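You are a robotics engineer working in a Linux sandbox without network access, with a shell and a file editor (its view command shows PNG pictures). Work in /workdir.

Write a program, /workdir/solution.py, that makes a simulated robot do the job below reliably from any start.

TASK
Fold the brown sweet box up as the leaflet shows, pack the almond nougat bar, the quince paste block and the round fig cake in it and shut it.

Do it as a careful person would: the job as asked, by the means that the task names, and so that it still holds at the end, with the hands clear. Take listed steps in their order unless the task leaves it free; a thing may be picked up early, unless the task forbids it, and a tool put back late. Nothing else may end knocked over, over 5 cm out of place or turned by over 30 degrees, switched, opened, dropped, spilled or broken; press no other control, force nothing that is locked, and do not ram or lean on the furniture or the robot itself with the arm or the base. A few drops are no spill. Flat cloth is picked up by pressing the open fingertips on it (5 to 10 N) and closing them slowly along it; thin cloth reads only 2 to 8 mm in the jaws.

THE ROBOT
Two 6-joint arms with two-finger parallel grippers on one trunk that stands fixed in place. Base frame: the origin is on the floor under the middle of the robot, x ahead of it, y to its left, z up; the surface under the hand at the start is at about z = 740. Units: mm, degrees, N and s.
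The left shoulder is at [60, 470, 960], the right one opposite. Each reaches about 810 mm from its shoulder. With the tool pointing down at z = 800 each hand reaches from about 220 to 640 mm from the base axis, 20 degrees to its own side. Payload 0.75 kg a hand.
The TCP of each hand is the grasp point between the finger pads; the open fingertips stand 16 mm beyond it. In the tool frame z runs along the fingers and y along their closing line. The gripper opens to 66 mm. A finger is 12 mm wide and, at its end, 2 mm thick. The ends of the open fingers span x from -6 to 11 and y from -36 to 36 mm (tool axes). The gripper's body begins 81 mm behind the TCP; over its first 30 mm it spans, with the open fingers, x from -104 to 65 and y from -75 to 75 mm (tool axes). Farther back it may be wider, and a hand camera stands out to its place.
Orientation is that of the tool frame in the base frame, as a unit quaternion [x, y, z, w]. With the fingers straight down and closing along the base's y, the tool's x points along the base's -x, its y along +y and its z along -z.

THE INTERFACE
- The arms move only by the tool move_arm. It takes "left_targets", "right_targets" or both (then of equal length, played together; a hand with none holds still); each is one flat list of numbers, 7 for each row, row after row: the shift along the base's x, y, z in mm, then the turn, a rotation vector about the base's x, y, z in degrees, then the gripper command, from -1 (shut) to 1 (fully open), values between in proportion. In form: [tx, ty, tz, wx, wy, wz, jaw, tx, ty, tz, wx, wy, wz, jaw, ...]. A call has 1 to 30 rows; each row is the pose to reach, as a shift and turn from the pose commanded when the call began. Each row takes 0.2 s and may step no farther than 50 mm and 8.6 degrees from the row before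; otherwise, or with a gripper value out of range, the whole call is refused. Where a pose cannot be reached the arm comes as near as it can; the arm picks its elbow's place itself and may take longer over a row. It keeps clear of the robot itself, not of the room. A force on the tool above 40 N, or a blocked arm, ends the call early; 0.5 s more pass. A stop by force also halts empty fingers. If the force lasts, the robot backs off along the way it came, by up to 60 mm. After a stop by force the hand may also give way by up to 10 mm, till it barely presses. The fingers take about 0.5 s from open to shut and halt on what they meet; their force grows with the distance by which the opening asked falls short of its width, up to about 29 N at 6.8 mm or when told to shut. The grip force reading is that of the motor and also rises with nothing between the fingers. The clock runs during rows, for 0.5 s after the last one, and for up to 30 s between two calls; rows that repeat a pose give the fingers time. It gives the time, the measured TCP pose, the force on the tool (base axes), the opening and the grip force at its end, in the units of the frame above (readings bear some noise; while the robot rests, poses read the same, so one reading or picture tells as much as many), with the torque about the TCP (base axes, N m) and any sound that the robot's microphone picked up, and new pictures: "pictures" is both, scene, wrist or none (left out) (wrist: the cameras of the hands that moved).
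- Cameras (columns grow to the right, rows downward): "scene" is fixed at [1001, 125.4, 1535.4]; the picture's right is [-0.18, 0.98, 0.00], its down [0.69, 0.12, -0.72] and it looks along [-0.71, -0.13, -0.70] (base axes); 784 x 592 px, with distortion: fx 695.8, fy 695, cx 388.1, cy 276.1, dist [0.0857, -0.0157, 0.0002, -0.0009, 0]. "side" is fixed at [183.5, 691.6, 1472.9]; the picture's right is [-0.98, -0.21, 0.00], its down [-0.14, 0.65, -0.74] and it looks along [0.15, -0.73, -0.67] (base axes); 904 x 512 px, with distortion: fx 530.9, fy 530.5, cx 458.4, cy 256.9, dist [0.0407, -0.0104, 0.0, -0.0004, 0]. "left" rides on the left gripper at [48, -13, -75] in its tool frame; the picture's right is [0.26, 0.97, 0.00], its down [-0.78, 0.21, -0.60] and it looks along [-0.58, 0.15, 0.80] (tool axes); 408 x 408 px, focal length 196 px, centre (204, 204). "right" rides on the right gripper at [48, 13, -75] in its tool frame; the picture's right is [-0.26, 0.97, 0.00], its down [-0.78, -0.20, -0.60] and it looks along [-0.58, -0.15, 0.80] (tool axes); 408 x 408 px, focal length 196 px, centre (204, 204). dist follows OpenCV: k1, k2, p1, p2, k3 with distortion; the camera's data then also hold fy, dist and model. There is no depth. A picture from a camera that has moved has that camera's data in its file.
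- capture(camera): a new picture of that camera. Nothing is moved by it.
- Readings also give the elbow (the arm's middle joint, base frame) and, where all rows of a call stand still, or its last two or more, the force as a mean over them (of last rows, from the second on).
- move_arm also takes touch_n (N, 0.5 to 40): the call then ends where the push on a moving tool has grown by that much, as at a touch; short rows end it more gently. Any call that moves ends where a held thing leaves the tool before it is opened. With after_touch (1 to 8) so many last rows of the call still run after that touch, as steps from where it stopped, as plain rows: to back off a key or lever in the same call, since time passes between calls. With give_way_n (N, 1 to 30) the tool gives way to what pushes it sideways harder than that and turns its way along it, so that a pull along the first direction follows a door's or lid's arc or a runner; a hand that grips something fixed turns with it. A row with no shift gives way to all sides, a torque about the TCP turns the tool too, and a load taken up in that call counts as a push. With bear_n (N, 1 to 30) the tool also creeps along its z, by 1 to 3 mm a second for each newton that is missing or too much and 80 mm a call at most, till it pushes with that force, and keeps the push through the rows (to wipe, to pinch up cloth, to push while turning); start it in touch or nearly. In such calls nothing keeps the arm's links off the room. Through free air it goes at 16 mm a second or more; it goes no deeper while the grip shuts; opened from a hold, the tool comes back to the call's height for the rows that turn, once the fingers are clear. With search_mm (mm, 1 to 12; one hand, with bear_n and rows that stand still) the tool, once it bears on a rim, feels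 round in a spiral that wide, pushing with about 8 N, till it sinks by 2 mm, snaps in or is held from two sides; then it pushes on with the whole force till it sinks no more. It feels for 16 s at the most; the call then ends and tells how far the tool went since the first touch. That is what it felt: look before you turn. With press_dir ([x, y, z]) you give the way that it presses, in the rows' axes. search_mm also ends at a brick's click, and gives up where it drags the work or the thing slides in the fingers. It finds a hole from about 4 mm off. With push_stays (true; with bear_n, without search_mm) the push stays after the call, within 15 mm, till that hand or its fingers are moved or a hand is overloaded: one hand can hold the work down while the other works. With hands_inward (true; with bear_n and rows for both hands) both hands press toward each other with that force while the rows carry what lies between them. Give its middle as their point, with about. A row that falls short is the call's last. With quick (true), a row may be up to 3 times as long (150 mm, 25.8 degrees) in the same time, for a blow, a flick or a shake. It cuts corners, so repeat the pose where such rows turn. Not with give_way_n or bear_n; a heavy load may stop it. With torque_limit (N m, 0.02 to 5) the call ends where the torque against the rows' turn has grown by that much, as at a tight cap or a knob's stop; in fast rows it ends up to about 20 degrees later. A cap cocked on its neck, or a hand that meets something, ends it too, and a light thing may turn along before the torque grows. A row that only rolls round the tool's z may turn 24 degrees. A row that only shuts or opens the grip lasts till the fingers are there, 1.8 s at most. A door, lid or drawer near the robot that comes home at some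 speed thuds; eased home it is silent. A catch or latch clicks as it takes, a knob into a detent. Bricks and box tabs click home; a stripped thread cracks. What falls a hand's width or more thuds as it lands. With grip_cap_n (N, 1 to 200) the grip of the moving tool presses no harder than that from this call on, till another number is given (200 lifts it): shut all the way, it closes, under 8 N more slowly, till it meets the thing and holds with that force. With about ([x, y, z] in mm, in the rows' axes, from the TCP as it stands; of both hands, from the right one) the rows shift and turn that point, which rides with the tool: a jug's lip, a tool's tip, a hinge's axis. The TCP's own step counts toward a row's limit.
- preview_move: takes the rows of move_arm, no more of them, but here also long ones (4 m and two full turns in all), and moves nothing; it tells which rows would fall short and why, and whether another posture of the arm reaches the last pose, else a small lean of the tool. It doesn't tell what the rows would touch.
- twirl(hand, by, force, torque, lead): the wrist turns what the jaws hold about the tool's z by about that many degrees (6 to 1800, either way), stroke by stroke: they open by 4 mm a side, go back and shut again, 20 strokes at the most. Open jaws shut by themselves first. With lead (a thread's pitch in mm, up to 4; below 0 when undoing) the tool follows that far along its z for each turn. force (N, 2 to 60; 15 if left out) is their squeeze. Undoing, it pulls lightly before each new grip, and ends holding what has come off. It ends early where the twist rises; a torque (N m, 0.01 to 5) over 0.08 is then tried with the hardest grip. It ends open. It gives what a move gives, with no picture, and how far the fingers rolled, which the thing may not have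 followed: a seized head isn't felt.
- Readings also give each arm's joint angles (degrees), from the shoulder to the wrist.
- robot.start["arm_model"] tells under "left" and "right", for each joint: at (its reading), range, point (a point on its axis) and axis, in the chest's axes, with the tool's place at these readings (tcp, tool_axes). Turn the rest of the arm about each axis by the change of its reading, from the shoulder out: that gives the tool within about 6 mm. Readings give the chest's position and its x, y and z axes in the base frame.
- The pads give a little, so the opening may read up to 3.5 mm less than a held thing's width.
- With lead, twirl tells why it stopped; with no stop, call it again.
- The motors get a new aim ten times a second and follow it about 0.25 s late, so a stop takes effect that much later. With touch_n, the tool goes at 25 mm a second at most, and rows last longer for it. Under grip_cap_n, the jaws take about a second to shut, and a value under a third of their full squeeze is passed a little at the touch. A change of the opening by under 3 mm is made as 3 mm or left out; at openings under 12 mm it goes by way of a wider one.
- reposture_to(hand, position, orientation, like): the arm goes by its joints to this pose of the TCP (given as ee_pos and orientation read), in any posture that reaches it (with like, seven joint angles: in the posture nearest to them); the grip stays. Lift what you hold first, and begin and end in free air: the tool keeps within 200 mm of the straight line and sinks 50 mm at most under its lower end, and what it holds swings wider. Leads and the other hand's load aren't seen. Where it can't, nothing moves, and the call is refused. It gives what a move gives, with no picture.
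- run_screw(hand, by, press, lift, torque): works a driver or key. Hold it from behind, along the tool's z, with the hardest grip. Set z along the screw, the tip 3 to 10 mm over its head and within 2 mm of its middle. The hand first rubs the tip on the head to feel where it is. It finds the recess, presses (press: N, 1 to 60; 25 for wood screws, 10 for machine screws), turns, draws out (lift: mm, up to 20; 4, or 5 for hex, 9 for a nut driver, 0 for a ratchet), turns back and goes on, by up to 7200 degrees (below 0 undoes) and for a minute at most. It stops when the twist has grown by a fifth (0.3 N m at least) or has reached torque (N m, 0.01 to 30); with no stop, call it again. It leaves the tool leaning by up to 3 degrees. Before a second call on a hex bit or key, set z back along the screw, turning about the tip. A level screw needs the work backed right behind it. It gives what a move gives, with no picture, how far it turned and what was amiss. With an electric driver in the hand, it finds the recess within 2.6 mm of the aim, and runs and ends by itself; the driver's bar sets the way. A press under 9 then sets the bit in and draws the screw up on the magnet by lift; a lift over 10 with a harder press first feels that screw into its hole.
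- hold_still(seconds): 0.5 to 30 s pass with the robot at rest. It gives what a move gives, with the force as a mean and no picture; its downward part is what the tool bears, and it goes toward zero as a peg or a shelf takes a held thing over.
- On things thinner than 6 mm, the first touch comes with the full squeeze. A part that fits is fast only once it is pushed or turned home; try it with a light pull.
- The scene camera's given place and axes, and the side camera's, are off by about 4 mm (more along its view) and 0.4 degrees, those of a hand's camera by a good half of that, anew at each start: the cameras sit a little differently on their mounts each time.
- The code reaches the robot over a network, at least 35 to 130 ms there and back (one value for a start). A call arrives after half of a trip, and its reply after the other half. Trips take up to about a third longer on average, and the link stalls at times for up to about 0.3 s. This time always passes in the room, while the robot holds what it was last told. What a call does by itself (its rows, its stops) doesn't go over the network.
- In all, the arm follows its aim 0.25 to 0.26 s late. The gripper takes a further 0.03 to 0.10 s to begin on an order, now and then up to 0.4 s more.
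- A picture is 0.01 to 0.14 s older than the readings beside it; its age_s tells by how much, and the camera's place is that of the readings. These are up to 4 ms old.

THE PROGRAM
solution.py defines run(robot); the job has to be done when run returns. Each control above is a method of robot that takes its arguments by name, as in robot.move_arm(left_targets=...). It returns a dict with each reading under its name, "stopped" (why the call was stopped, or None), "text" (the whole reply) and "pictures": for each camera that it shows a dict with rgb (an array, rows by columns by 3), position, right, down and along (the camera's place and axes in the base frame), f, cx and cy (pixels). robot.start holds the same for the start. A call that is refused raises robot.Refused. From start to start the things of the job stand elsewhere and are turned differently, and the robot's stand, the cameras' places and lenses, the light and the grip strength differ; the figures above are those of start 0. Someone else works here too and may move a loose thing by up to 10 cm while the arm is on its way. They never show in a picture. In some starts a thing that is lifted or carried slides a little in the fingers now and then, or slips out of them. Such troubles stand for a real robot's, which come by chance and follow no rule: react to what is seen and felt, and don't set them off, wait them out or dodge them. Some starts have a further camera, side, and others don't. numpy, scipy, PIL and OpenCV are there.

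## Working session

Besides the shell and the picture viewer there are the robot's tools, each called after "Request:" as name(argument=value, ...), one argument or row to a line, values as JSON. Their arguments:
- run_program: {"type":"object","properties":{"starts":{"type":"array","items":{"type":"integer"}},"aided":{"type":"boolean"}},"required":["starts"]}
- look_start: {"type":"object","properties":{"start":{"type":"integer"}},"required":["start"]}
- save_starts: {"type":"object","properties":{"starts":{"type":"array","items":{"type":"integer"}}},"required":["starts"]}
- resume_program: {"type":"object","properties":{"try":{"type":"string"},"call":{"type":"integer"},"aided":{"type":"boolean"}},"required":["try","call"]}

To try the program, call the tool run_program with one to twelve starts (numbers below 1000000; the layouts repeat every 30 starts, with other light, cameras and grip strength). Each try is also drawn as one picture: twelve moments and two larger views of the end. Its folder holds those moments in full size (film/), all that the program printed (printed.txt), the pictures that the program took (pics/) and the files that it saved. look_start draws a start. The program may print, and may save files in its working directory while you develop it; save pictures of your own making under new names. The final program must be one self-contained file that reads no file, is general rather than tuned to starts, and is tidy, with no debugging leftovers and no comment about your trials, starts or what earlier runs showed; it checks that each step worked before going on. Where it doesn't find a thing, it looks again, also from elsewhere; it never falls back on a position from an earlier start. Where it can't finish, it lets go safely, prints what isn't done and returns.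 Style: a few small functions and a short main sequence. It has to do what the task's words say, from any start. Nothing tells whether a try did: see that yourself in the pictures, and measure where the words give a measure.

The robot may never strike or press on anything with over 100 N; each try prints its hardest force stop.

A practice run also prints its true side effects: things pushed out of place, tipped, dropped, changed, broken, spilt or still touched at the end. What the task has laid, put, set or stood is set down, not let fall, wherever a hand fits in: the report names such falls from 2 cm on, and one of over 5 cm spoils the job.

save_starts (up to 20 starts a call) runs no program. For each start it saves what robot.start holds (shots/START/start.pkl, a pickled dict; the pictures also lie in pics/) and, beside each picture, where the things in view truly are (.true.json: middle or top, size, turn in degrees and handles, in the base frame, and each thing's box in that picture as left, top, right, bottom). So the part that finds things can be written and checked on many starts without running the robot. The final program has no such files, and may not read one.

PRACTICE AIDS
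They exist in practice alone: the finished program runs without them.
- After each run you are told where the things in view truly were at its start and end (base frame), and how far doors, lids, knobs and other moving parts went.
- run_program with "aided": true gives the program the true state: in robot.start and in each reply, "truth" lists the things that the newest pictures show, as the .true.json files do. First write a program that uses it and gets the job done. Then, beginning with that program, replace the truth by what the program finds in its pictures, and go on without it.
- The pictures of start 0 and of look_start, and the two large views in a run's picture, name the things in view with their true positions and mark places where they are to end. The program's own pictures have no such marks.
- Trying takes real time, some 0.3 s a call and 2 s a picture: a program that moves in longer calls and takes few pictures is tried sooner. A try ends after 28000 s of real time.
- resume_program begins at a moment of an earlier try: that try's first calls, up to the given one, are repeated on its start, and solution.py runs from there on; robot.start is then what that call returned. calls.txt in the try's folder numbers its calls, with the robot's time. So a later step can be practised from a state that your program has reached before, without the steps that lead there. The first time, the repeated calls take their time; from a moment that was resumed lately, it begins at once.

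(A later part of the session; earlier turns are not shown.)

```bash
cd /workdir && sed -n 1,480p solution.py
```

```text
"""Folds a flat card blank into a sweet box, packs three sweets in it and shuts its lid.

A model of the blank is fitted to the pictures. That tells where the box lies, how its folds stand
and how far each arm is off its readings. One hand holds the card down while the other bends a
crease far enough that it springs back to square. Every step is checked, and tried again if need be.
"""

from contextlib import suppress
from itertools import product, takewhile

import cv2
import numpy as np
from scipy.ndimage import gaussian_filter1d, map_coordinates, minimum_filter1d
from scipy.spatial.transform import Rotation

# ------------------------------------------------------------------ geometry (mm, degrees)

X, Y, Z = np.eye(3)
TABLE = 740.0
HANDS = ("left", "right")


def unit(v):
    return np.asarray(v, float) / np.linalg.norm(v)


def rot(axis, degrees):
    return cv2.Rodrigues(unit(axis) * np.radians(degrees))[0]


def from_rotvec(degrees):
    return cv2.Rodrigues(np.radians(np.asarray(degrees, float)))[0]


def rotvec(R):
    return Rotation.from_matrix(R).as_rotvec(degrees=True)


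def pose(R=np.eye(3), p=(0, 0, 0)):
    T = np.eye(4)
    T[:3, :3], T[:3, 3] = R, p
    return T


def inv(T):
    return pose(T[:3, :3].T, -T[:3, 3] @ T[:3, :3])


def turn_about(point, axis, degrees):
    R = rot(axis, degrees)
    return pose(R, point - R @ point)


def apply(T, points):
    return np.asarray(points, float) @ T[:3, :3].T + T[:3, 3]


def nudged(T, step):
    """T shifted by step[:3] and turned about its own origin by step[3:], in base axes."""
    return pose(from_rotvec(step[3:]) @ T[:3, :3], T[:3, 3] + step[:3])


def step_between(A, B):
    return np.r_[B[:3, 3] - A[:3, 3], rotvec(B[:3, :3] @ A[:3, :3].T)]


def in_polygon(polygon, points):
    x, y = points[:, 0, None], points[:, 1, None]
    a = np.asarray(polygon, float)
    b = np.roll(a, -1, 0)
    across = a[:, 0] + (y - a[:, 1]) * (b[:, 0] - a[:, 0]) / (b[:, 1] - a[:, 1] + 1e-9)
    return (((a[:, 1] > y) != (b[:, 1] > y)) & (x < across)).sum(1) % 2 == 1


class Chain:
    """The kinematics of one arm."""

    JOINTS = [0, 1, 3, 4, 5, 6]

    def __init__(self, start, hand):
        model, chest = start["arm_model"][hand], np.array(start["chest position"])
        self.at, self.limits, points, axes = (
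            np.array(model[key])[self.JOINTS] for key in ("at", "range", "point", "axis"))
        self.points, self.axes = points + chest, np.array([unit(a) for a in axes])
        axes = Rotation.from_matrix(np.array(model["tool_axes"]).T).as_matrix()
        self.tool = pose(axes, np.array(model["tcp"]) + chest)

    def links(self, q):
        """The tool's pose, and a point on each joint's axis with that axis."""
        T, points, axes = np.eye(4), [], []
        for point, axis, turn in zip(self.points, self.axes, q - self.at):
            points.append(apply(T, point))
            axes.append(T[:3, :3] @ axis)
            T = T @ turn_about(point, axis, turn)
        return T @ self.tool, np.array(points), np.array(axes)

    def fk(self, q):
        return self.links(q)[0]

    def jacobian(self, q):
        T, points, axes = self.links(q)
        return T, np.vstack([np.radians(np.cross(axes, T[:3, 3] - points)).T, axes.T])

    def ik(self, T, q):
        """The joint angles near q that give the pose T, or None."""
        q = np.array(q, float)
        for _ in range(40):
            here, J = self.jacobian(q)
            miss = step_between(here, T)
            if np.abs(miss).max() < 0.02:
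                return q
            step = np.linalg.solve(J.T @ J + 1e-3 * np.eye(6), J.T @ miss)
            q += step * min(1, 20 / np.abs(step).max())
        return None

    def torques(self, q, point, force):
        """The joint torques (N m) that exert a force at a point of the tool."""
        T, points, axes = self.links(q)
        return (np.cross(apply(T, point) - points, force) * axes).sum(1) / 1000

    def weight(self, q):
        """The joint torques (N m) from the arm's own weight."""
        T, points, axes = self.links(q)
        middles = [points[0], points[[1, 2]].mean(0), points[[2, 4]].mean(0), points[3],
                   points[[4, 5]].mean(0), apply(T, [-8, 0, -100])]
        loads = np.triu(np.tile([0, 7.8, 7.4, 0, 1.5, 6.4], (6, 1)))
        return (np.cross(loads @ middles - loads.sum(1)[:, None] * points, -Z) * axes).sum(1) / 1000

    def margin(self, q):
        return min((q - self.limits[:, 0]).min(), (self.limits[:, 1] - q).min())


# ------------------------------------------------------------------ the blank
# Box frame: origin in the middle of the bottom panel, Y toward the lid, Z up.

CARD = 3.0


def both_sides(half):
    return half + [(-x, y) for x, y in half[::-1]]


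def mirrored(outline, sx, sy=1):
    return [(sx * x, sy * y) for x, y in outline][::sx * sy]


def blank_panels():
    """name: (parent, point on the crease, crease axis, outline lying flat, anticlockwise)."""
    ear = [(94.5, 93), (142.5, 93), (142.5, 136), (133, 153.3), (94.5, 153.3)]
    wing = [(87, 153), (100.5, 158.5), (114.5, 174), (131.5, 205), (131.5, 308), (87, 326)]
    inner = [(33, -208.5), (35, -211.5), (65, -211.5), (67, -208.5), (85.5, -208.5), (88, -156.5)]
    side = [(91.5, -93), (144.5, -93), (144.5, 93), (91.5, 93)]
    panels = {
        "base": (None, 0 * X, X, both_sides([(91.5, -96.5), (91.5, 96.5)])),
        "front": ("base", -96.5 * Y, -X, both_sides([(91.5, -149.5), (91.5, -96.5)])),
        "top": ("front", -149.5 * Y, -X, both_sides([(88, -156.5), (88, -149.5)])),
        "inner": ("top", -156.5 * Y, -X, both_sides(inner)),
        "back": ("base", 96.5 * Y, X, both_sides([(91.5, 96.5), (91.5, 149.5)])),
        "lid": ("back", 149.5 * Y, X, both_sides([(87, 149.5), (87, 332.5)])),
        "flap": ("lid", 332.5 * Y, X, both_sides([(82, 332.5), (70.5, 376.5)])),
    }
    for s, tag in ((1, "R"), (-1, "L")):
        panels["side" + tag] = ("base", s * 91.5 * X, -s * Y, mirrored(side, s))
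        panels["earF" + tag] = ("side" + tag, -93 * Y, -X, mirrored(ear, s, -1))
        panels["earB" + tag] = ("side" + tag, 93 * Y, X, mirrored(ear, s))
        panels["wing" + tag] = ("lid", s * 87 * X, -s * Y, mirrored(wing, s))
    return panels


PANELS = blank_panels()
NAMES = list(PANELS)
FOLDS = NAMES[1:]


def panel_frames(box, angles):
    """For each panel, the map from flat-blank coordinates to the base frame."""
    frames = {"base": box}
    for name in FOLDS:
        parent, point, axis, _ = PANELS[name]
        frames[name] = frames[parent] @ turn_about(point, axis, angles.get(name, 0))
    return frames


def carried_by(fold, name):
    return name is not None and (name == fold or carried_by(fold, PANELS[name][0]))


CUT, SLIT, CREASE = range(3)


def blank_marks(spacing=5):
    """Points along the cuts, slits and creases: rows of x, y, outward normal, kind, panel."""
    def on_card(p):
        return any(in_polygon(panel[3], p[None])[0] for panel in PANELS.values())

    marks = [(s * x, -91.2, 0, 1, SLIT, 0) for s in (1, -1) for x in range(35, 66, 4)]
    for index, (name, (parent, point, axis, outline)) in enumerate(PANELS.items()):
        corners = np.array(outline, float)
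        for a, b in zip(corners, np.roll(corners, -1, 0)):
            normal, count = unit([b[1] - a[1], a[0] - b[0]]), int(np.linalg.norm(b - a) / spacing)
            for p in a + np.outer((np.arange(count) + 0.5) / max(count, 1), b - a):
                if not on_card(p + 0.5 * normal):
                    marks.append((*p, *normal, CUT, index))
                    if name.startswith("ear") and on_card(p + 6 * normal):
                        marks.append((*(p + 1.5 * normal), *normal, SLIT, index))
                elif parent and abs((p - point[:2]) @ normal) < 0.1:
                    marks.append((*p, *normal, CREASE, index))
    return np.array(marks)


MARKS = blank_marks()
CARRIES = np.array([[carried_by(fold, name) for fold in FOLDS] for name in NAMES])


def outlines(frames):
    return [apply(frames[name], [(x, y, 0) for x, y in PANELS[name][3]]) for name in NAMES]


def outside(panel, radius, off=0, **angles):
    """A point outside a panel's middle line, in the box frame, so far from its crease."""
    return apply(panel_frames(np.eye(4), angles)[panel], PANELS[panel][1] + [0, radius, -CARD / 2 - off])


# ------------------------------------------------------------------ seeing


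def camera_pose(picture):
    axes = np.array([picture["right"], picture["down"], picture["along"]]).T
    return pose(Rotation.from_matrix(axes).as_matrix(), picture["position"])


def project(picture, camera, points):
    q = (points - camera[:3, 3]) @ camera[:3, :3]
    depth = np.maximum(q[..., 2], 5)
    x, y = q[..., 0] / depth, q[..., 1] / depth
    if "dist" in picture:
        k1, k2, p1, p2, k3 = picture["dist"]
        r = np.minimum(x * x + y * y, 1.5)
        bend = 1 + k1 * r + k2 * r * r + k3 * r ** 3
        x, y = (x * bend + 2 * p1 * x * y + p2 * (r + 2 * x * x),
                y * bend + p1 * (r + 2 * y * y) + 2 * p2 * x * y)
    return np.stack([picture["f"] * x + picture["cx"],
                     picture.get("fy", picture["f"]) * y + picture["cy"]], -1)


def first_hit(frames, eye, points):
    """How far along each ray (0 at the eye, 1 at the point) card is first met, and which panel."""
    reach, which = np.full(len(points), np.inf), np.full(len(points), -1)
    for index, name in enumerate(NAMES):
        back = inv(frames[name])
        e, d = apply(back, eye), (points - eye) @ back[:3, :3].T
        t = (np.sign(e[2]) * CARD / 2 - e[2]) / (d[:, 2] + 1e-9)
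        hit = (t > 0) & (t < reach) & in_polygon(PANELS[name][3], e + t[:, None] * d)
        reach[hit], which[hit] = t[hit], index
    return reach, which


def shadow(parts, eye, half, mm):
    """A map of the level plane round the origin, marking what convex parts hide of it from an eye."""
    hidden = np.zeros((2 * half + 1,) * 2, np.float32)
    for part in parts:
        rays = part - eye
        flat = (eye - rays * eye[2] / np.minimum(rays[:, 2:], -10))[:, 1::-1] / mm + half
        cv2.fillConvexPoly(hidden, cv2.convexHull(np.int32(np.round(16 * flat))), 1, shift=4)
    return hidden


UNKNOWN, GREEN, BROWN, WHITE, ORANGE, PURPLE = range(6)
CARD_LIKES = np.float32([0, -1, 1, -0.5, 0, -1])


def colour_classes(red, yellow, value):
    """The colour of each pixel, from the logarithms of red over green and of green over blue."""
    cast = np.median([*yellow[(red < -0.17) & (value > 60)][::20], 0.12])  # as the green table shows it
    pale = 0.025 + 0.6 * np.clip(cast, 0.03, 0.25)
    reddish = (red > 0.08) & (yellow > 0) & ((yellow < 1.25 * red) | (red > 0.27))
    rules = {
        UNKNOWN: value < 40,
        GREEN: (red < -0.04) & (yellow > -0.05) & (yellow - red > 0.13),
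        PURPLE: (red > 0.05) & (yellow < -0.15),
        WHITE: (yellow > -0.09) & (yellow < pale) & (red < pale + 0.06) & (value > 140),
        ORANGE: reddish & (value + 200 * red > 200) | (yellow > pale) & (value + 100 * red > 251),
        BROWN: (yellow > 0.8 * pale) & (yellow > red) & (red > 0.01),
    }
    return np.select(list(rules.values()), list(rules)).astype(np.uint8)


class View:
    """One picture, with the arm's joint readings if its camera rides on a hand."""

    def __init__(self, name, picture, q=None):
        self.name, self.picture, self.q = name, picture, q
        self.read = camera_pose(picture)
        rgb = picture["rgb"].astype(np.float32)
        red, green, blue = np.moveaxis(np.log(rgb + 12), 2, 0)
        self.channels = red - green, green - blue, np.log(rgb.mean(2) + 10), rgb.max(2)
        self.colours = colour_classes(*(cv2.GaussianBlur(self.channels[k], (0, 0), 0.7) for k in (0, 1, 3)))

    def profiles(self, uv, normal, offsets):
        along = np.c_[-normal[:, 1], normal[:, 0]][:, None]
        line = uv[:, None] + offsets[:, None] * normal[:, None]
        lines = np.array([line + k * along for k in (-1.5, 0, 1.5)])
        return [map_coordinates(c, [lines[..., 1], lines[..., 0]], order=1, mode="nearest").mean(0)
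                for c in self.channels]


def visible_marks(view, camera, frames, angles):
    """The marks that should show: their rows, places, pixels and outward normals in the picture."""
    eye, kind, panel = camera[:3, 3], MARKS[:, 4], MARKS[:, 5].astype(int)
    F = np.array([frames[name] for name in NAMES])[panel]
    points = np.einsum("nij,nj->ni", F[:, :3, :2], MARKS[:, :2]) + F[:, :3, 3]
    outward, face = np.einsum("nij,nj->ni", F[:, :3, :2], MARKS[:, 2:4]), F[:, :3, 2]
    facing = np.sign(((eye - points) * face).sum(1))
    rim_shows = (kind == CUT) & (((eye - points) * outward).sum(1) > 0)
    points = points + face * (CARD / 2 * np.where(rim_shows, -facing, facing))[:, None]
    distance = np.linalg.norm(points - eye, axis=1)
    across = np.cross(np.cross(face, outward), points - eye)
    across *= (np.sign((across * outward).sum(1)) / (np.linalg.norm(across, axis=1) + 1e-9))[:, None]
    uv = project(view.picture, camera, points)
    normal = project(view.picture, camera, points + np.cross(face, outward)) - uv
    normal = np.c_[normal[:, 1], -normal[:, 0]] / (np.linalg.norm(normal, axis=1)[:, None] + 1e-9)
    normal *= np.sign(((project(view.picture, camera, points + across) - uv) * normal).sum(1))[:, None]
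    size = np.array(view.channels[0].shape[::-1])
    shown = ((points - eye) @ camera[:3, 2] > 20) & (uv > 3).all(1) & (uv < size - 4).all(1)
    reach, which = first_hit(frames, eye, points)
    shown &= (reach > 1 - 4 / distance) | (which == panel)
    pixel = (distance / view.picture["f"])[:, None]
    beyond = [first_hit(frames, eye, points + across * np.maximum(k * pixel, k))[1] for k in (2.5, 5)]
    bent = np.abs([0] + [angles[name] for name in FOLDS])[panel] > 8
    shown &= np.where(kind == CUT, (beyond[0] < 0) & (beyond[1] < 0), (facing > 0) & ~bent)
    return MARKS[shown], points[shown], uv[shown], normal[shown]


def find_marks(view, kind, uv, normal, span):
    """Search along each normal for its mark; gives which were found, and where."""
    offsets = np.arange(-span - 6, span + 6.1, 0.5)
    red, _, light, value = view.profiles(uv, normal, offsets)
    lit = minimum_filter1d(value, 13) > 55
    cut = -gaussian_filter1d(red, 2.5, order=1) * 6.3 / 0.06 * lit
    cut *= np.roll(red, 6, 1) > -0.03
    flanks = np.minimum(np.roll(red, 12, 1), np.roll(red, -12, 1)) > -0.02
    slit = gaussian_filter1d(light, 2.5, order=2) * 80 * flanks
    crease = gaussian_filter1d(light, 5, order=2) * 2400
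    crease *= (minimum_filter1d(red, 25) > -0.02) & (minimum_filter1d(value, 25) > 70)
    score = np.choose(kind.astype(int)[:, None], [cut, slit, crease])[:, 12:-12]
    offsets = offsets[12:-12]
    best = (np.minimum(score, 4 + score / 20) * np.exp(-0.5 * (offsets / span) ** 2)).argmax(1)
    inner, rows = np.clip(best, 1, len(offsets) - 2), np.arange(len(best))
    a, b, c = (score[rows, inner + k] for k in (-1, 0, 1))
    shift = offsets[inner] + np.clip(0.25 * (a - c) / (a - 2 * b + c - 1e-9), -1, 1)
    return (b > 1) & (best == inner), uv + shift[:, None] * normal


class World:
    """What is known of the box, the arms' joint errors and the cameras' mounts, with its spread."""

    SPREADS = {
        "box": [30, 30, 0.3, 0.05, 0.05, 8], "folds": [0.05] * len(FOLDS),
        "left joints": [1.5, 1.2, 1.5, 3, 3, 3.5], "right joints": [1.5, 1.2, 1.5, 3, 3, 3.5],
        "left foot": [1.5] * 3 + [0.2] * 3, "right foot": [1.5] * 3 + [0.2] * 3,
        "left": [2, 2, 2, 0.3, 0.3, 0.3], "right": [2, 2, 2, 0.3, 0.3, 0.3],
        "scene": [5, 5, 5, 0.4, 0.4, 0.4], "side": [5, 5, 5, 0.4, 0.4, 0.4],
        "left play": [0.7] * 3 + [0.15] * 3, "right play": [0.7] * 3 + [0.15] * 3,
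    }

    def __init__(self, chains):
        self.chains = chains
        ends = np.cumsum([len(s) for s in self.SPREADS.values()])
        self.part = {k: np.arange(e - len(s), e) for (k, s), e in zip(self.SPREADS.items(), ends)}
        self.x = np.zeros(ends[-1])
        self.cov = np.diag(np.concatenate(list(self.SPREADS.values())) ** 2)

    def __getitem__(self, key):
        return self.x[self.part[key]]

    def reset(self, index, value, spread):
        self.x[index] = value
        self.cov[index, :] = self.cov[:, index] = 0
        self.cov[index, index] = np.square(spread)

    def expect(self, **folds):
        """Give folds a new guess, each as (angle, spread)."""
        for name, (angle, spread) in folds.items():
            self.reset(self.part["folds"][FOLDS.index(name)], angle, spread)

    def loosen(self, shift, turn):
        index = self.part["box"][[0, 1, 5]]
        self.cov[index, index] += np.square([shift, shift, turn])

    @property
    def box(self):
        x = self["box"]
        return pose(from_rotvec([x[3], x[4], 0]) @ rot(Z, x[5]), x[:3])

    @property
    def angles(self):
        return dict(zip(FOLDS, self["folds"]))

    @property
    def frames(self):
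        return panel_frames(self.box, self.angles)

    def correction(self, hand, q):
        """The map from where a hand is read to where it is."""
        chain = self.chains[hand]
        return self.foot(hand) @ chain.fk(q + self[hand + " joints"]) @ inv(chain.fk(q))

    def foot(self, hand):
        """How the arm as a whole stands off its nominal place."""
        shoulder = pose(p=self.chains[hand].points[1])
        return nudged(shoulder, self[hand + " foot"]) @ inv(shoulder)

    def camera(self, view):
        mount = self[view.name]
        camera = view.read @ pose(from_rotvec(mount[3:]), mount[:3])
        if view.q is None:
            return camera
        return nudged(self.correction(view.name, view.q) @ camera, self[view.name + " play"])

    def slopes(self, view, camera, frames, points, panel, normal):
        """How each point's distance from its mark in the picture changes with the state."""
        uv = project(view.picture, camera, points)
        g = np.array([((project(view.picture, camera, points + 0.1 * a) - uv) * normal).sum(1) * 10
                      for a in (X, Y, Z)]).T

        def turning(point, axes):
            return np.radians(np.cross(points - point, g) @ np.transpose(axes))

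        J = np.zeros((len(points), len(self.x)))
        J[:, self.part["box"]] = np.c_[g, turning(self["box"][:3], np.eye(3))]
        for k, name in enumerate(FOLDS):
            F, (_, point, axis, _) = frames[name], PANELS[name]
            J[:, self.part["folds"][k]] = turning(apply(F, point), F[:3, :3] @ axis) * CARRIES[panel, k]
        J[:, self.part[view.name]] = -np.c_[g @ camera[:3, :3], turning(camera[:3, 3], camera[:3, :3].T)]
        if view.q is not None:
            J[:, self.part[view.name + " play"]] = -np.c_[g, turning(camera[:3, 3], np.eye(3))]
            _, pivots, axes = self.chains[view.name].links(view.q + self[view.name + " joints"])
            J[:, self.part[view.name + " foot"]] = -np.c_[g, turning(pivots[1], np.eye(3))]
            J[:, self.part[view.name + " joints"]] = -np.array(list(map(turning, pivots, axes))).T
        return J, uv

    def observe(self, views, rounds=7):
        """Fit the state to these pictures, narrowing the search round by round."""
        for hand in HANDS:
            self.reset(self.part[hand + " play"], 0, self.SPREADS[hand + " play"])
        prior, known, spread = self.x.copy(), np.linalg.inv(self.cov), self.cov
        for step in range(rounds):
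            found, frames = [], self.frames
            for view in views:
                camera = self.camera(view)
                marks, points, uv, normal = visible_marks(view, camera, frames, self.angles)
                panel = marks[:, 5].astype(int)
                J, _ = self.slopes(view, camera, frames, points, panel, normal)
                doubt = np.sqrt(np.einsum("ni,ij,nj->n", J, spread, J))
                span = np.clip(2.2 * doubt * 0.62 ** step, 2.5, 40)
                usable = span < np.array([99, 20, 9])[marks[:, 4].astype(int)]
                seen, where = np.zeros(len(span), bool), uv.copy()
                for low, high in ((0, 3), (3, 5), (5, 9), (9, 16), (16, 26), (26, 40)):
                    pick = usable & (span > low) & (span <= high)
                    if pick.any():
                        seen[pick], where[pick] = find_marks(view, marks[pick, 4], uv[pick], normal[pick], high)
                miss = ((uv - where) * normal).sum(1)
                found.append((J[seen], miss[seen], span[seen], marks[seen]))
            J, miss, span, marks = (np.concatenate(part) for part in zip(*found))
            move = np.zeros(len(self.x))
            for _ in range(6):
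                weight = np.where(marks[:, 4] == CREASE, 0.3, 1) / (0.45 * span) ** 2
                weight /= 1 + ((miss + J @ move) / (0.25 * span)) ** 2
                H = known + J.T @ (J * weight[:, None])
                move = -np.linalg.solve(H, J.T @ (weight * miss) + known @ (self.x - prior))
            self.x += move
        self.cov = np.linalg.inv(H)

    def overhead(self, view, middle, reach, mm):
        """The colours that a view shows on a level square round a point; rows go along x, columns along y."""
        steps = np.arange(-(reach // mm), reach // mm + 1) * mm
        grid = middle + np.stack(np.meshgrid(steps, steps, [0], indexing="ij"), -1)[:, :, 0]
        uv = project(view.picture, self.camera(view), grid).astype(np.float32)
        return cv2.remap(view.colours, np.clip(uv, -9, 9999), None, cv2.INTER_NEAREST)
```

```bash
cd /workdir && sed -n 480,950p solution.py
```

```text
    def match(self, views, parts, likes, middle, reach, yaws, mm):
        """Where near a point a thing's outline fits best: its place, its yaw, and the fit in the best view (1 at most).

        The thing is made of convex parts, and `likes` tells how much each colour speaks for it.
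        A view that shows bare table at a place speaks against that place.
        """
        size = np.linalg.norm(np.vstack(parts), axis=1).max()
        rim, half = int((8 + size / 16) / mm), int((1.15 * size + 30) / mm)
        colours = [self.overhead(view, middle, reach + half * mm, mm) for view in views]
        bare = sum(cv2.GaussianBlur(np.float32(c == GREEN), (0, 0), 6 / mm) > 0.7 for c in colours)
        eyes, best = [self.camera(view)[:3, 3] - middle for view in views], (-np.inf,)
        for yaw in yaws:
            fits = []
            for eye, evidence in zip(eyes, np.float32(likes)[colours]):
                inside = shadow([part @ rot(Z, yaw).T for part in parts], eye, half, mm)
                around = cv2.dilate(inside, cv2.getStructuringElement(cv2.MORPH_ELLIPSE, (2 * rim + 1,) * 2)) - inside
                shape = inside / inside.sum() - around / max(around.sum(), 1)
                fits.append(cv2.matchTemplate(evidence, shape / 2, cv2.TM_CCORR))
            total = cv2.GaussianBlur(sum(fit * fit * fit for fit in fits), (0, 0), 1) - bare[half:-half, half:-half]
            cell = np.unravel_index(total.argmax(), total.shape)
            if total[cell] > best[0]:
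                place = middle + [*(np.array(cell) - reach // mm) * mm, 0]
                best = total[cell], place, yaw, max(fit[cell] for fit in fits)
        return best[1:]

    def judge(self, views):
        """A function that tells how many more cells of card than of table these views show in a box's outline."""
        middle = apply(self.box, 80 * Y)
        maps = [(CARD_LIKES[self.overhead(view, middle, 600, 2)], self.camera(view)[:3, 3] - middle) for view in views]

        def support(box, angles):
            parts = [part - middle for part in outlines(panel_frames(box, angles))]
            return sum((evidence * shadow(parts, eye, 300, 2)).sum() for evidence, eye in maps)

        return support

    def gauge(self, views, folds):
        """Set each of these folds to the angle at which the box's outline fits the pictures best."""
        support = self.judge(views)
        for fold in folds:
            angles = self.angles
            best = max(np.arange(-30 if fold.startswith("ear") else 0, 131, 2.5),
                       key=lambda angle: support(self.box, angles | {fold: angle}) - abs(angle - angles[fold]))
            self.expect(**{fold: (best, 3)})

    def locate_box(self, views, reach, turn):
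        """Search round the box's last place, and move it as long as it fits clearly better elsewhere; gives the fit."""
        parts = outlines(panel_frames(np.eye(4), self.angles))
        middle = (np.vstack(parts).max(0) + np.vstack(parts).min(0)) / 2 * Y
        for _ in range(3):
            was, heading, support = apply(self.box, middle), self["box"][5], self.judge(views)
            place, yaw, fit = self.match(views, [part - middle for part in parts], CARD_LIKES, was, reach,
                                         heading + np.arange(-turn, turn + 1, 3), 6)
            box = pose(rot(Z, yaw), place) @ pose(p=-middle)
            near = np.linalg.norm(place - was) < 10 and abs(yaw - heading) < 4
            if near or support(box, self.angles) < support(self.box, self.angles) + 1000:
                break
            self.x[self.part["box"][[0, 1, 5]]] = *box[:2, 3], yaw
            self.loosen(8, 2.5)
        return fit


class Sweet:
    """A sweet's shape and colours, and where it was last seen."""

    def __init__(self, name, size, likes, grip, spot):
        self.name, self.likes, self.grip, self.spot = name, likes, grip, np.array([*spot, 0])
        self.length, self.width, self.height = size
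        self.round = self.length == self.width
        outline = [rot(Z, a)[:2, 0] for a in range(0, 360, 20)] if self.round else both_sides([(1, -1), (1, 1)])
        self.corners = np.array([(x, y, z) for x, y in outline for z in (-1, 1)]) * size / 2
        self.radius = np.linalg.norm(self.corners[0, :2])
        self.middle, self.yaw, self.lost = None, 0, True

    @property
    def pose(self):
        return pose(rot(Z, self.yaw), self.middle)

    def search(self, world, views, near, reach):
        """Take its likeliest middle and yaw near a place; gives how well it fits there."""
        middle, yaw = np.array([*near[:2], TABLE + self.height / 2]), 0
        for span, turns, mm in ((reach, np.arange(0, 180, 15), 5), (16, np.arange(-15, 16, 2.5), 1)):
            yaws = [0] if self.round else yaw + turns
            middle, yaw, fit = world.match(views, [self.corners], self.likes, middle, span, yaws, mm)
        self.middle, self.yaw, self.lost = middle, yaw, fit < 0.5
        return fit


class Tabletop:
    """A map of where the table is and of what stands on it, apart from the blank and the sweets."""

    MIDDLE, REACH, MM = np.array([450, 0, TABLE]), 800, 4

    def __init__(self, world, views, sweets):
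        green = np.any([world.overhead(view, self.MIDDLE, self.REACH, self.MM) == GREEN for view in views], 0)
        green = cv2.morphologyEx(np.uint8(green), cv2.MORPH_CLOSE, np.ones((3, 3)))
        loose = np.zeros_like(green)
        for shape in outlines(world.frames) + [apply(sweet.pose, sweet.corners) for sweet in sweets]:
            cv2.fillConvexPoly(loose, cv2.convexHull(np.int32(np.c_[self.cells(shape)[::-1]])), 1)
        loose = cv2.dilate(loose, np.ones((17, 17)))
        green = cv2.morphologyEx(green, cv2.MORPH_OPEN, np.ones((5, 5)))
        pieces = cv2.connectedComponents(green | loose)[1]
        green &= pieces == pieces[self.cells(world["box"])]
        self.top = cv2.fillConvexPoly(np.zeros_like(green), cv2.convexHull(cv2.findNonZero(green)), 1)
        free = self.top & (green | loose)
        self.room = cv2.distanceTransform(free, cv2.DIST_L2, 5) * self.MM
        self.depth = cv2.distanceTransform(self.top - free, cv2.DIST_L2, 5) * self.MM

    def cells(self, points):
        offset = np.asarray(points)[..., :2] - self.MIDDLE[:2] + self.REACH
        return tuple(np.round(np.clip(offset, 0, 2 * self.REACH) / self.MM).astype(int).T)

    def edge(self, y):
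        """The x at which the table begins."""
        return self.MIDDLE[0] - self.REACH + self.MM * self.top[:, self.cells([0, y])[1]].argmax()


# ------------------------------------------------------------------ moving

TIP = np.array([2.5, 0, 16.0])  # the middle of the fingertips in the tool frame
OPEN = 66.0
DOWN = np.diag([-1.0, 1, -1])
GIVE = np.array([0.5, 0.216, 0.252, 0.73, 0.7, 2.0])  # degrees that each joint yields per N m
SAG = np.array([0, 0.16, 0.185, 0.55, 0.42, 0])  # degrees per N m of the arm's own weight
DRAG = np.array([[0.3, 0.2, 0.28, 0.15, 0.13, 0.3], [0, 0.075, 0.065, 0, 0, 0]])  # friction: flat, by weight
CALIBRATION = [(340, 150, 900, 25, 10, 20), (380, 110, 840, 15, -15, 100),  # x, y, z, tilt, nod, turn
               (300, 130, 830, 35, 15, 60), (340, 90, 850, 30, -10, 0)]
VIEWPOINTS = [(340, 150, 1040, 30), (380, 400, 1020, 0), (400, 330, 1000, -90), (400, 260, 1000, 90)]  # x, y, z, turn


class Failed(Exception):
    """A step that cannot be finished."""


def tool(tip, along, closing, finger=0.0):
    """The tool pose with its fingers along `along`, and the fingertip at tool y = finger on `tip`."""
    z = unit(along)
    y = unit(closing - (closing @ z) * z)
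    R = np.array([np.cross(y, z), y, z]).T
    return pose(R, np.asarray(tip, float) - R @ (TIP + finger * Y))


class Aim:
    """A true tool pose with its finger gap and the force that the fingertips are to exert."""

    def __init__(self, T, gap, force=(0, 0, 0)):
        self.T, self.gap, self.force = T, gap, np.asarray(force, float)

    def shut(self):
        return Aim(self.T, 0, self.force)

    def toward(self, other, share):
        return Aim(nudged(self.T, step_between(self.T, other.T) * share),
                   self.gap + (other.gap - self.gap) * share, self.force + (other.force - self.force) * share)

    def rows_to(self, other, speed):
        shift, turn = np.linalg.norm(step_between(self.T @ pose(p=TIP), other.T @ pose(p=TIP)).reshape(2, 3), axis=1)
        return max(shift / speed, turn / 6) + np.linalg.norm(other.force - self.force) / 6


def raised(T, height):
    """A tool pose lifted so that the fingertips are at least so high over the table."""
    return pose(p=max(TABLE + height - apply(T, TIP)[2], 0) * Z) @ T


class Arm:
    """One arm: its readings, its standing order, and where it truly is."""

    def __init__(self, hand, world, start):
        self.hand, self.world, self.chain = hand, world, world.chains[hand]
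        self.side = np.sign(self.chain.points[0][1])
        self.home = pose(DOWN, [340, self.side * 380, 930])
        self.update(start)
        self.restart(self.q)

    def update(self, reply):
        hand = self.hand
        self.read = pose(Rotation.from_quat(reply[hand + "_orientation"]).as_matrix(), reply[hand + "_ee_pos"])
        self.q = np.array(reply[hand + "_joint angles"])[Chain.JOINTS]
        self.width = reply[hand + "_grip_width"]

    def restart(self, order):
        """Plan afresh from where the hand is, with these joint angles as the standing order."""
        self.order, self.aim = order, Aim(self.true, self.width)
        self.planned, self.strained, self.heading = self.q, self.q, np.zeros(6)

    @property
    def true(self):
        return self.world.correction(self.hand, self.q) @ self.read

    def solve(self, T, q):
        """The joint readings near q at which the tool truly is at T, or None if out of reach."""
        error = self.world[self.hand + " joints"]
        q = self.chain.ik(inv(self.world.foot(self.hand)) @ T, q + error)
        return q - error if q is not None and self.chain.margin(q - error) > 0.3 else None

    def posture(self, T):
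        """The joint readings, with the elbow up and the wrist unflipped, that put the tool at T, or None."""
        x, y, _ = T[:3, 3] - self.chain.points[0]
        for roll in (0, 120, -120):
            q = self.solve(T, np.array([np.degrees(np.arctan2(y, x)) * self.chain.axes[0, 2], 30, 90, 0, 60, roll]))
            if q is not None and q[4] > 0:
                return q
        return None

    def at(self, q):
        return self.world.foot(self.hand) @ self.chain.fk(q + self.world[self.hand + " joints"])

    def order_for(self, aim):
        """The joint angles to order so that the soft joints end up at the aim and exert its force."""
        q = self.solve(aim.T, self.planned)
        if q is None:
            raise Failed(f"the {self.hand} hand cannot reach {aim.T[:3, 3].round()}")
        weight, push = self.chain.weight(q), self.chain.torques(q, TIP, aim.force)
        strained = q + 0.2 * GIVE * push
        self.heading = np.clip(self.heading + (strained - self.strained) / 0.1, -1, 1)
        self.planned, self.strained = q, strained
        q = q - SAG * weight + GIVE * push + (DRAG[0] + DRAG[1] * np.abs(weight - push)) * self.heading
        return np.clip(q, *(self.chain.limits + [0.2, -0.2]).T)

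    def stride(self, q, then):
        """How many rows a step between two orders fills."""
        shift, turn = np.linalg.norm(step_between(self.chain.fk(q), self.chain.fk(then)).reshape(2, 3), axis=1)
        return max(shift / 45, turn / 7.5, np.abs(then - q).max() / 12)


class Rig:
    """The robot with what it knows of its world."""

    def __init__(self, robot):
        self.robot = robot
        self.world = World({hand: Chain(robot.start, hand) for hand in HANDS})
        self.arms = {hand: Arm(hand, self.world, robot.start) for hand in HANDS}
        self.fixed = [name for name in robot.start["pictures"] if name not in HANDS]
        self.clicks, self.in_work = 0, []  # the clicks heard so far, and the folds that are being bent

    def move(self, paths, speed=25, rest=0, batch=30, **options):
        """Take arms through their aims in step, at most `speed` mm a row and `batch` rows a call."""
        rows = {arm: [(arm.order, arm.aim.gap)] for arm in paths}
        for aims in zip(*paths.values()):
            count = 1 + int(max(arm.aim.rows_to(aim, speed) for arm, aim in zip(paths, aims)))
            for share in np.arange(1, count + 1) / count:
                steps = {arm: arm.aim.toward(aim, share) for arm, aim in zip(paths, aims)}
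                spans = {arm: (rows[arm][-1][0], arm.order_for(step)) for arm, step in steps.items()}
                parts = 1 + int(max(arm.stride(*span) for arm, span in spans.items()))
                for arm, span in spans.items():
                    rows[arm] += [(q, steps[arm].gap) for q in np.linspace(*span, parts + 1)[1:]]
            for arm, aim in zip(paths, aims):
                arm.aim = aim
        rows = {arm: r[1:] + r[-1:] * rest for arm, r in rows.items()}
        for first in range(0, max(map(len, rows.values())), batch):
            self.send({arm: r[first:first + batch] for arm, r in rows.items()}, **options)

    def send(self, rows, **options):
        targets = {arm.hand + "_targets": [float(v) for q, gap in r for v in (
            *step_between(arm.chain.fk(arm.order), arm.chain.fk(q)), np.clip(2 * gap / OPEN - 1, -1, 1))]
            for arm, r in rows.items()}
        reply = self.note(self.robot.move_arm(**targets, **options))
        trouble = reply["stopped"] or ("out of reach" in reply["text"] and "a pose was out of reach")
        for arm, r in rows.items():
            arm.order = r[-1][0]
            if trouble:
                arm.restart(arm.q - SAG * arm.chain.weight(arm.q))
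                arm.aim.gap = min(r[0][1], arm.width)
        if trouble:
            raise Failed(trouble)

    def note(self, reply):
        for arm in self.arms.values():
            arm.update(reply)
        self.clicks += reply["text"].count("click")
        return reply

    def go(self, arm, T, gap=None, force=(0, 0, 0), **options):
        self.move({arm: [Aim(T, arm.aim.gap if gap is None else gap, force)]}, **options)

    def travel(self, goals, height=85):
        """Stop pushing, then go up, across by the joints, and down to the goals."""
        paths = {}
        for arm, goal in goals.items():
            here, gap = arm.aim.T, arm.aim.gap
            ends = arm.solve(raised(here, height), arm.planned), arm.posture(raised(goal.T, height))
            if any(q is None for q in ends):
                raise Failed(f"the {arm.hand} hand has no way to {goal.T[:3, 3].round()}")
            paths[arm] = [Aim(here, gap)] + [Aim(raised(arm.at(q), height), g) for q, g in zip(
                np.linspace(*ends, 4), np.linspace(gap, goal.gap, 4))] + [goal]
        self.move(paths)

    def park(self, *arms):
        self.travel({arm: Aim(arm.home, OPEN) for arm in arms or self.arms.values()}, 110)

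    def withdraw(self):
        """Let go, rise clear, and go home by the joints, after which the standing orders are known for sure."""
        for arm in sorted(self.arms.values(), key=lambda arm: -arm.true[2, 3]):
            arm.restart(arm.order)
            for T in (arm.true, raised(arm.true, 150)):
                with suppress(Failed, self.robot.Refused):
                    self.go(arm, T, min(arm.width + 15, OPEN), rest=2, grip_cap_n=200)
        for arm in self.arms.values():
            q = arm.chain.ik(arm.home, arm.posture(arm.home))
            with suppress(self.robot.Refused):
                self.note(self.robot.reposture_to(hand=arm.hand, position=arm.home[:3, 3].tolist(),
                                                  orientation=[0, 1, 0, 0], like=np.insert(q, 2, 0).tolist()))
                arm.restart(q)

    def wait(self, seconds):
        self.note(self.robot.hold_still(seconds=seconds))

    def view(self, name):
        picture = self.robot.capture(camera=name)["pictures"][name]
        return View(name, picture, self.arms[name].q if name in HANDS else None)

    def views(self, *arms):
        return [self.view(name) for name in self.fixed + [arm.hand for arm in arms]]

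    def perch(self, viewpoint=VIEWPOINTS[0]):
        """Take both hands high over their halves of the table; gives them."""
        arms, (x, y, z, turn) = self.arms.values(), viewpoint
        self.travel({arm: Aim(pose(rot(Z, arm.side * turn) @ DOWN, [x, arm.side * y, z]), OPEN) for arm in arms}, 110)
        return arms

    def look(self, *arms, shift=2.0, folds=()):
        """Find the box and these folds with the fixed cameras and those of these hands; gives how far it moved."""
        views, corners = self.views(*arms), outlines(self.world.frames)[0]
        self.world.locate_box(views, 150, 30)
        self.world.loosen(shift, shift / 3)
        self.world.observe(views)
        self.world.gauge(views, folds)
        return np.linalg.norm(outlines(self.world.frames)[0] - corners, axis=1).max()

    def find_blank(self):
        """Find the flat blank, then look at it from several poses of each hand to learn that arm's errors."""
        self.withdraw()
        self.world.x[self.world.part["box"]] = 450, 0, TABLE + CARD / 2, 0, 0, 0
        fixed = self.views()
        looks = (fixed + self.views(*self.perch(viewpoint)) for viewpoint in VIEWPOINTS)
        if not any(self.world.locate_box(views, 400, 180) > 0.5 for views in looks):
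            raise Failed("the blank is not to be seen")
        self.park()
        self.world.observe(self.views())
        for arm in self.arms.values():
            for x, y, z, tilt, nod, turn in CALIBRATION:
                R = rot(X, -arm.side * tilt) @ rot(Y, nod) @ rot(Z, -arm.side * turn) @ DOWN
                self.go(arm, pose(R, [x, arm.side * y, z]), speed=35, rest=1)
                self.look(arm, shift=0)
            self.park(arm)


# ------------------------------------------------------------------ folding
# Steps are planned in the box frame with X away from the robot; for a blank that lies the other
# way round they are mirrored and the hands swap their parts.

SET = 0.55  # the share of a bend that a crease keeps
MIDWAY = 388, 5, 0  # the box's x, y and yaw where both hands reach all of it


def facing(along, closing):
    return tool(0 * X, along, np.asarray(closing, float))[:3, :3]


def tilted(toward, degrees):
    """The turn that leans an upright tool's wrist toward a level direction."""
    return rot(np.cross(Z, toward), degrees)


class Job:
    """The rig, with the hand at the front wall and the hand at the lid."""

    def __init__(self, rig, table):
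        self.rig, self.world, self.table = rig, rig.world, table
        self.sense = 1 if self.world.box[0, 0] > 0 else -1
        self.lidder, self.fronter = (rig.arms[hand] for hand in HANDS[::self.sense])

    def name(self, kind, side):
        return kind + ("R" if side * self.sense > 0 else "L")

    def aim(self, point, R, gap, force=(0, 0, 0), on=TIP, box=None):
        """The aim that puts the tool's point `on` at a point of the box."""
        frame = (self.world.box if box is None else box) @ np.diag([self.sense, 1, 1, 1])
        T = frame @ pose(R, np.asarray(point, float) - R @ on) @ np.diag([1, self.sense, 1, 1])
        return Aim(T, gap, frame[:3, :3] @ np.asarray(force, float))

    def resting(self, arm, x, y, tilt=28, z=1.5, force=0.0, box=None):
        """The aim of open fingertips on the card, with the wrist leaning toward its own end of the blank."""
        back = Y if arm is self.lidder else -Y
        if box is not None:
            back = rot(Z, -np.degrees(np.arcsin(max(box[1, 0], 0)))) @ back
        R = tilted(back, tilt) @ facing(-Z, np.cross(Z, back))
        return self.aim([x, y, z], R, 50, -force * Z, TIP - 5.5 * X, box)

    def other(self, arm):
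        return self.lidder if arm is self.fronter else self.fronter

    def confirm(self, *arms, **folds):
        """Look with these hands, and make sure that the box has stayed and that these folds are within their bounds."""
        if self.rig.look(*arms, shift=3, folds=folds) > 15 and not folds:
            raise Failed("the box has moved")
        for fold, (low, high) in folds.items():
            if not low <= self.world.angles[fold] <= high:
                raise Failed(f"the {fold} fold stands at {self.world.angles[fold]:.0f} degrees")

    def hold(self, arm, *spot):
        """Press the card on the table with one hand."""
        self.rig.travel({arm: self.resting(arm, *spot, z=70)})
        self.confirm(arm)
        self.rig.move({arm: [self.resting(arm, *spot, z=12)]})
        self.rig.move({arm: [self.resting(arm, *spot), self.resting(arm, *spot, force=25)]}, speed=6)
        self.confirm()

    def work(self, arm, aims, **options):
        """Take one hand through its aims while the other, which holds the card down, leans against its push."""
        holder = self.other(arm)
        held = [Aim(holder.aim.T, holder.aim.gap, [*(-0.6 * aim.force[:2]), holder.aim.force[2]]) for aim in aims]
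        self.rig.move({arm: aims, holder: held}, **options)

    def slide(self, step, slip, spots):
        """Drag the blank, with the hands pressing on these spots and going farther by the share that they slip."""
        boxes = [nudged(self.world.box, step * share) for share in np.linspace(0, 1 + slip, 5)]
        paths = {}
        for arm, spot in spots.items():
            aims = [self.resting(arm, *spot, box=box) for box in boxes]
            way = unit(apply(aims[-1].T, TIP) - apply(aims[0].T, TIP) + 1e-6)
            paths[arm] = [aims[0]] + [Aim(aim.T, aim.gap, 9 * (0.4 * way - Z)) for aim in aims] + [
                aims[-1], self.resting(arm, *spot, z=12, box=boxes[-1])]
        self.rig.travel({arm: self.resting(arm, *spot, z=12, box=boxes[0]) for arm, spot in spots.items()})
        self.rig.move(paths, speed=10)
        self.world.x[self.world.part["box"]] += step
        self.rig.look(*spots, shift=10)

    def place(self, x, y, yaw, front_spot=(0, -150), lid_spot=(0, 200, 20), slack=12):
        """Slide the blank till it lies at a place."""
        goal = pose(rot(Z, 90 + (yaw - 90) * self.sense), [x, self.sense * y, 0])
        for tries in range(5):
            step = step_between(self.world.box, goal) * [1, 1, 0, 0, 0, 1]
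            miss = np.linalg.norm(step * [1, 1, 0, 0, 0, 3])
            if miss < max(slack, 12 + 2 * tries):
                return
            self.slide(step, 0.15 + 5 * tries / miss, {self.fronter: front_spot, self.lidder: lid_spot})
        raise Failed("the blank does not slide")

    def pad(self, crease, out, beside, flip=1):
        """The aims of a finger pad behind a panel of the bottom, for each angle and radius of its swing."""
        closing, hinge = flip * np.cross(beside, Z), np.cross(out, Z)
        corner = TIP + (closing @ out) * OPEN / 2 * Y + 6 * flip * X

        def at(angle, radius, push=0, lift=0, lean=13, roll=22, yaw=-3, above=0):
            R = rot(np.cross(beside, out), yaw) @ tilted(out, lean) @ tilted(beside, roll) @ facing(-Z, closing)
            panel = rot(hinge, angle)
            return self.aim(crease + panel @ (radius * out - CARD / 2 * Z) + above * Z, R, OPEN,
                            panel @ (lift * Z - push * out), corner)

        return at

    def swing(self, arm, fold, crease, out, width, beside, flip=1):
        """Get a finger pad under the edge of a flat panel.

        One corner of the fingertip lifts the edge by friction as the hand rolls about the other,
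        which stays on the table. A twist then hands the edge over to the pad above that lower corner.
        """
        at, self.rig.in_work = self.pad(crease, out, beside, flip), [fold]
        self.rig.travel({arm: at(0, width + 9, 0, 0, 7, -3, 12, 12)})
        self.work(arm, [at(0, width + off, push, -press, 7, -3, 12, 0.6)
                        for off, push, press in ((9, 0, 0), (8, 0, 4), (2, 5, 4), (1, 13, 4))]
                  + [at(0, width + 2, 13, -4, 7, 28, 12), at(0, width - 1, 13, -4, 13, 28, -6)], speed=4)
        if self.world.angles[fold] < 15:
            self.feel_edge(arm)
        return at

    def arc(self, at, width, angles, grip, lean=13, roll=22, press=3):
        """The aims of a swing in which the fingertip creeps from the panel's edge to the radius `grip`."""
```

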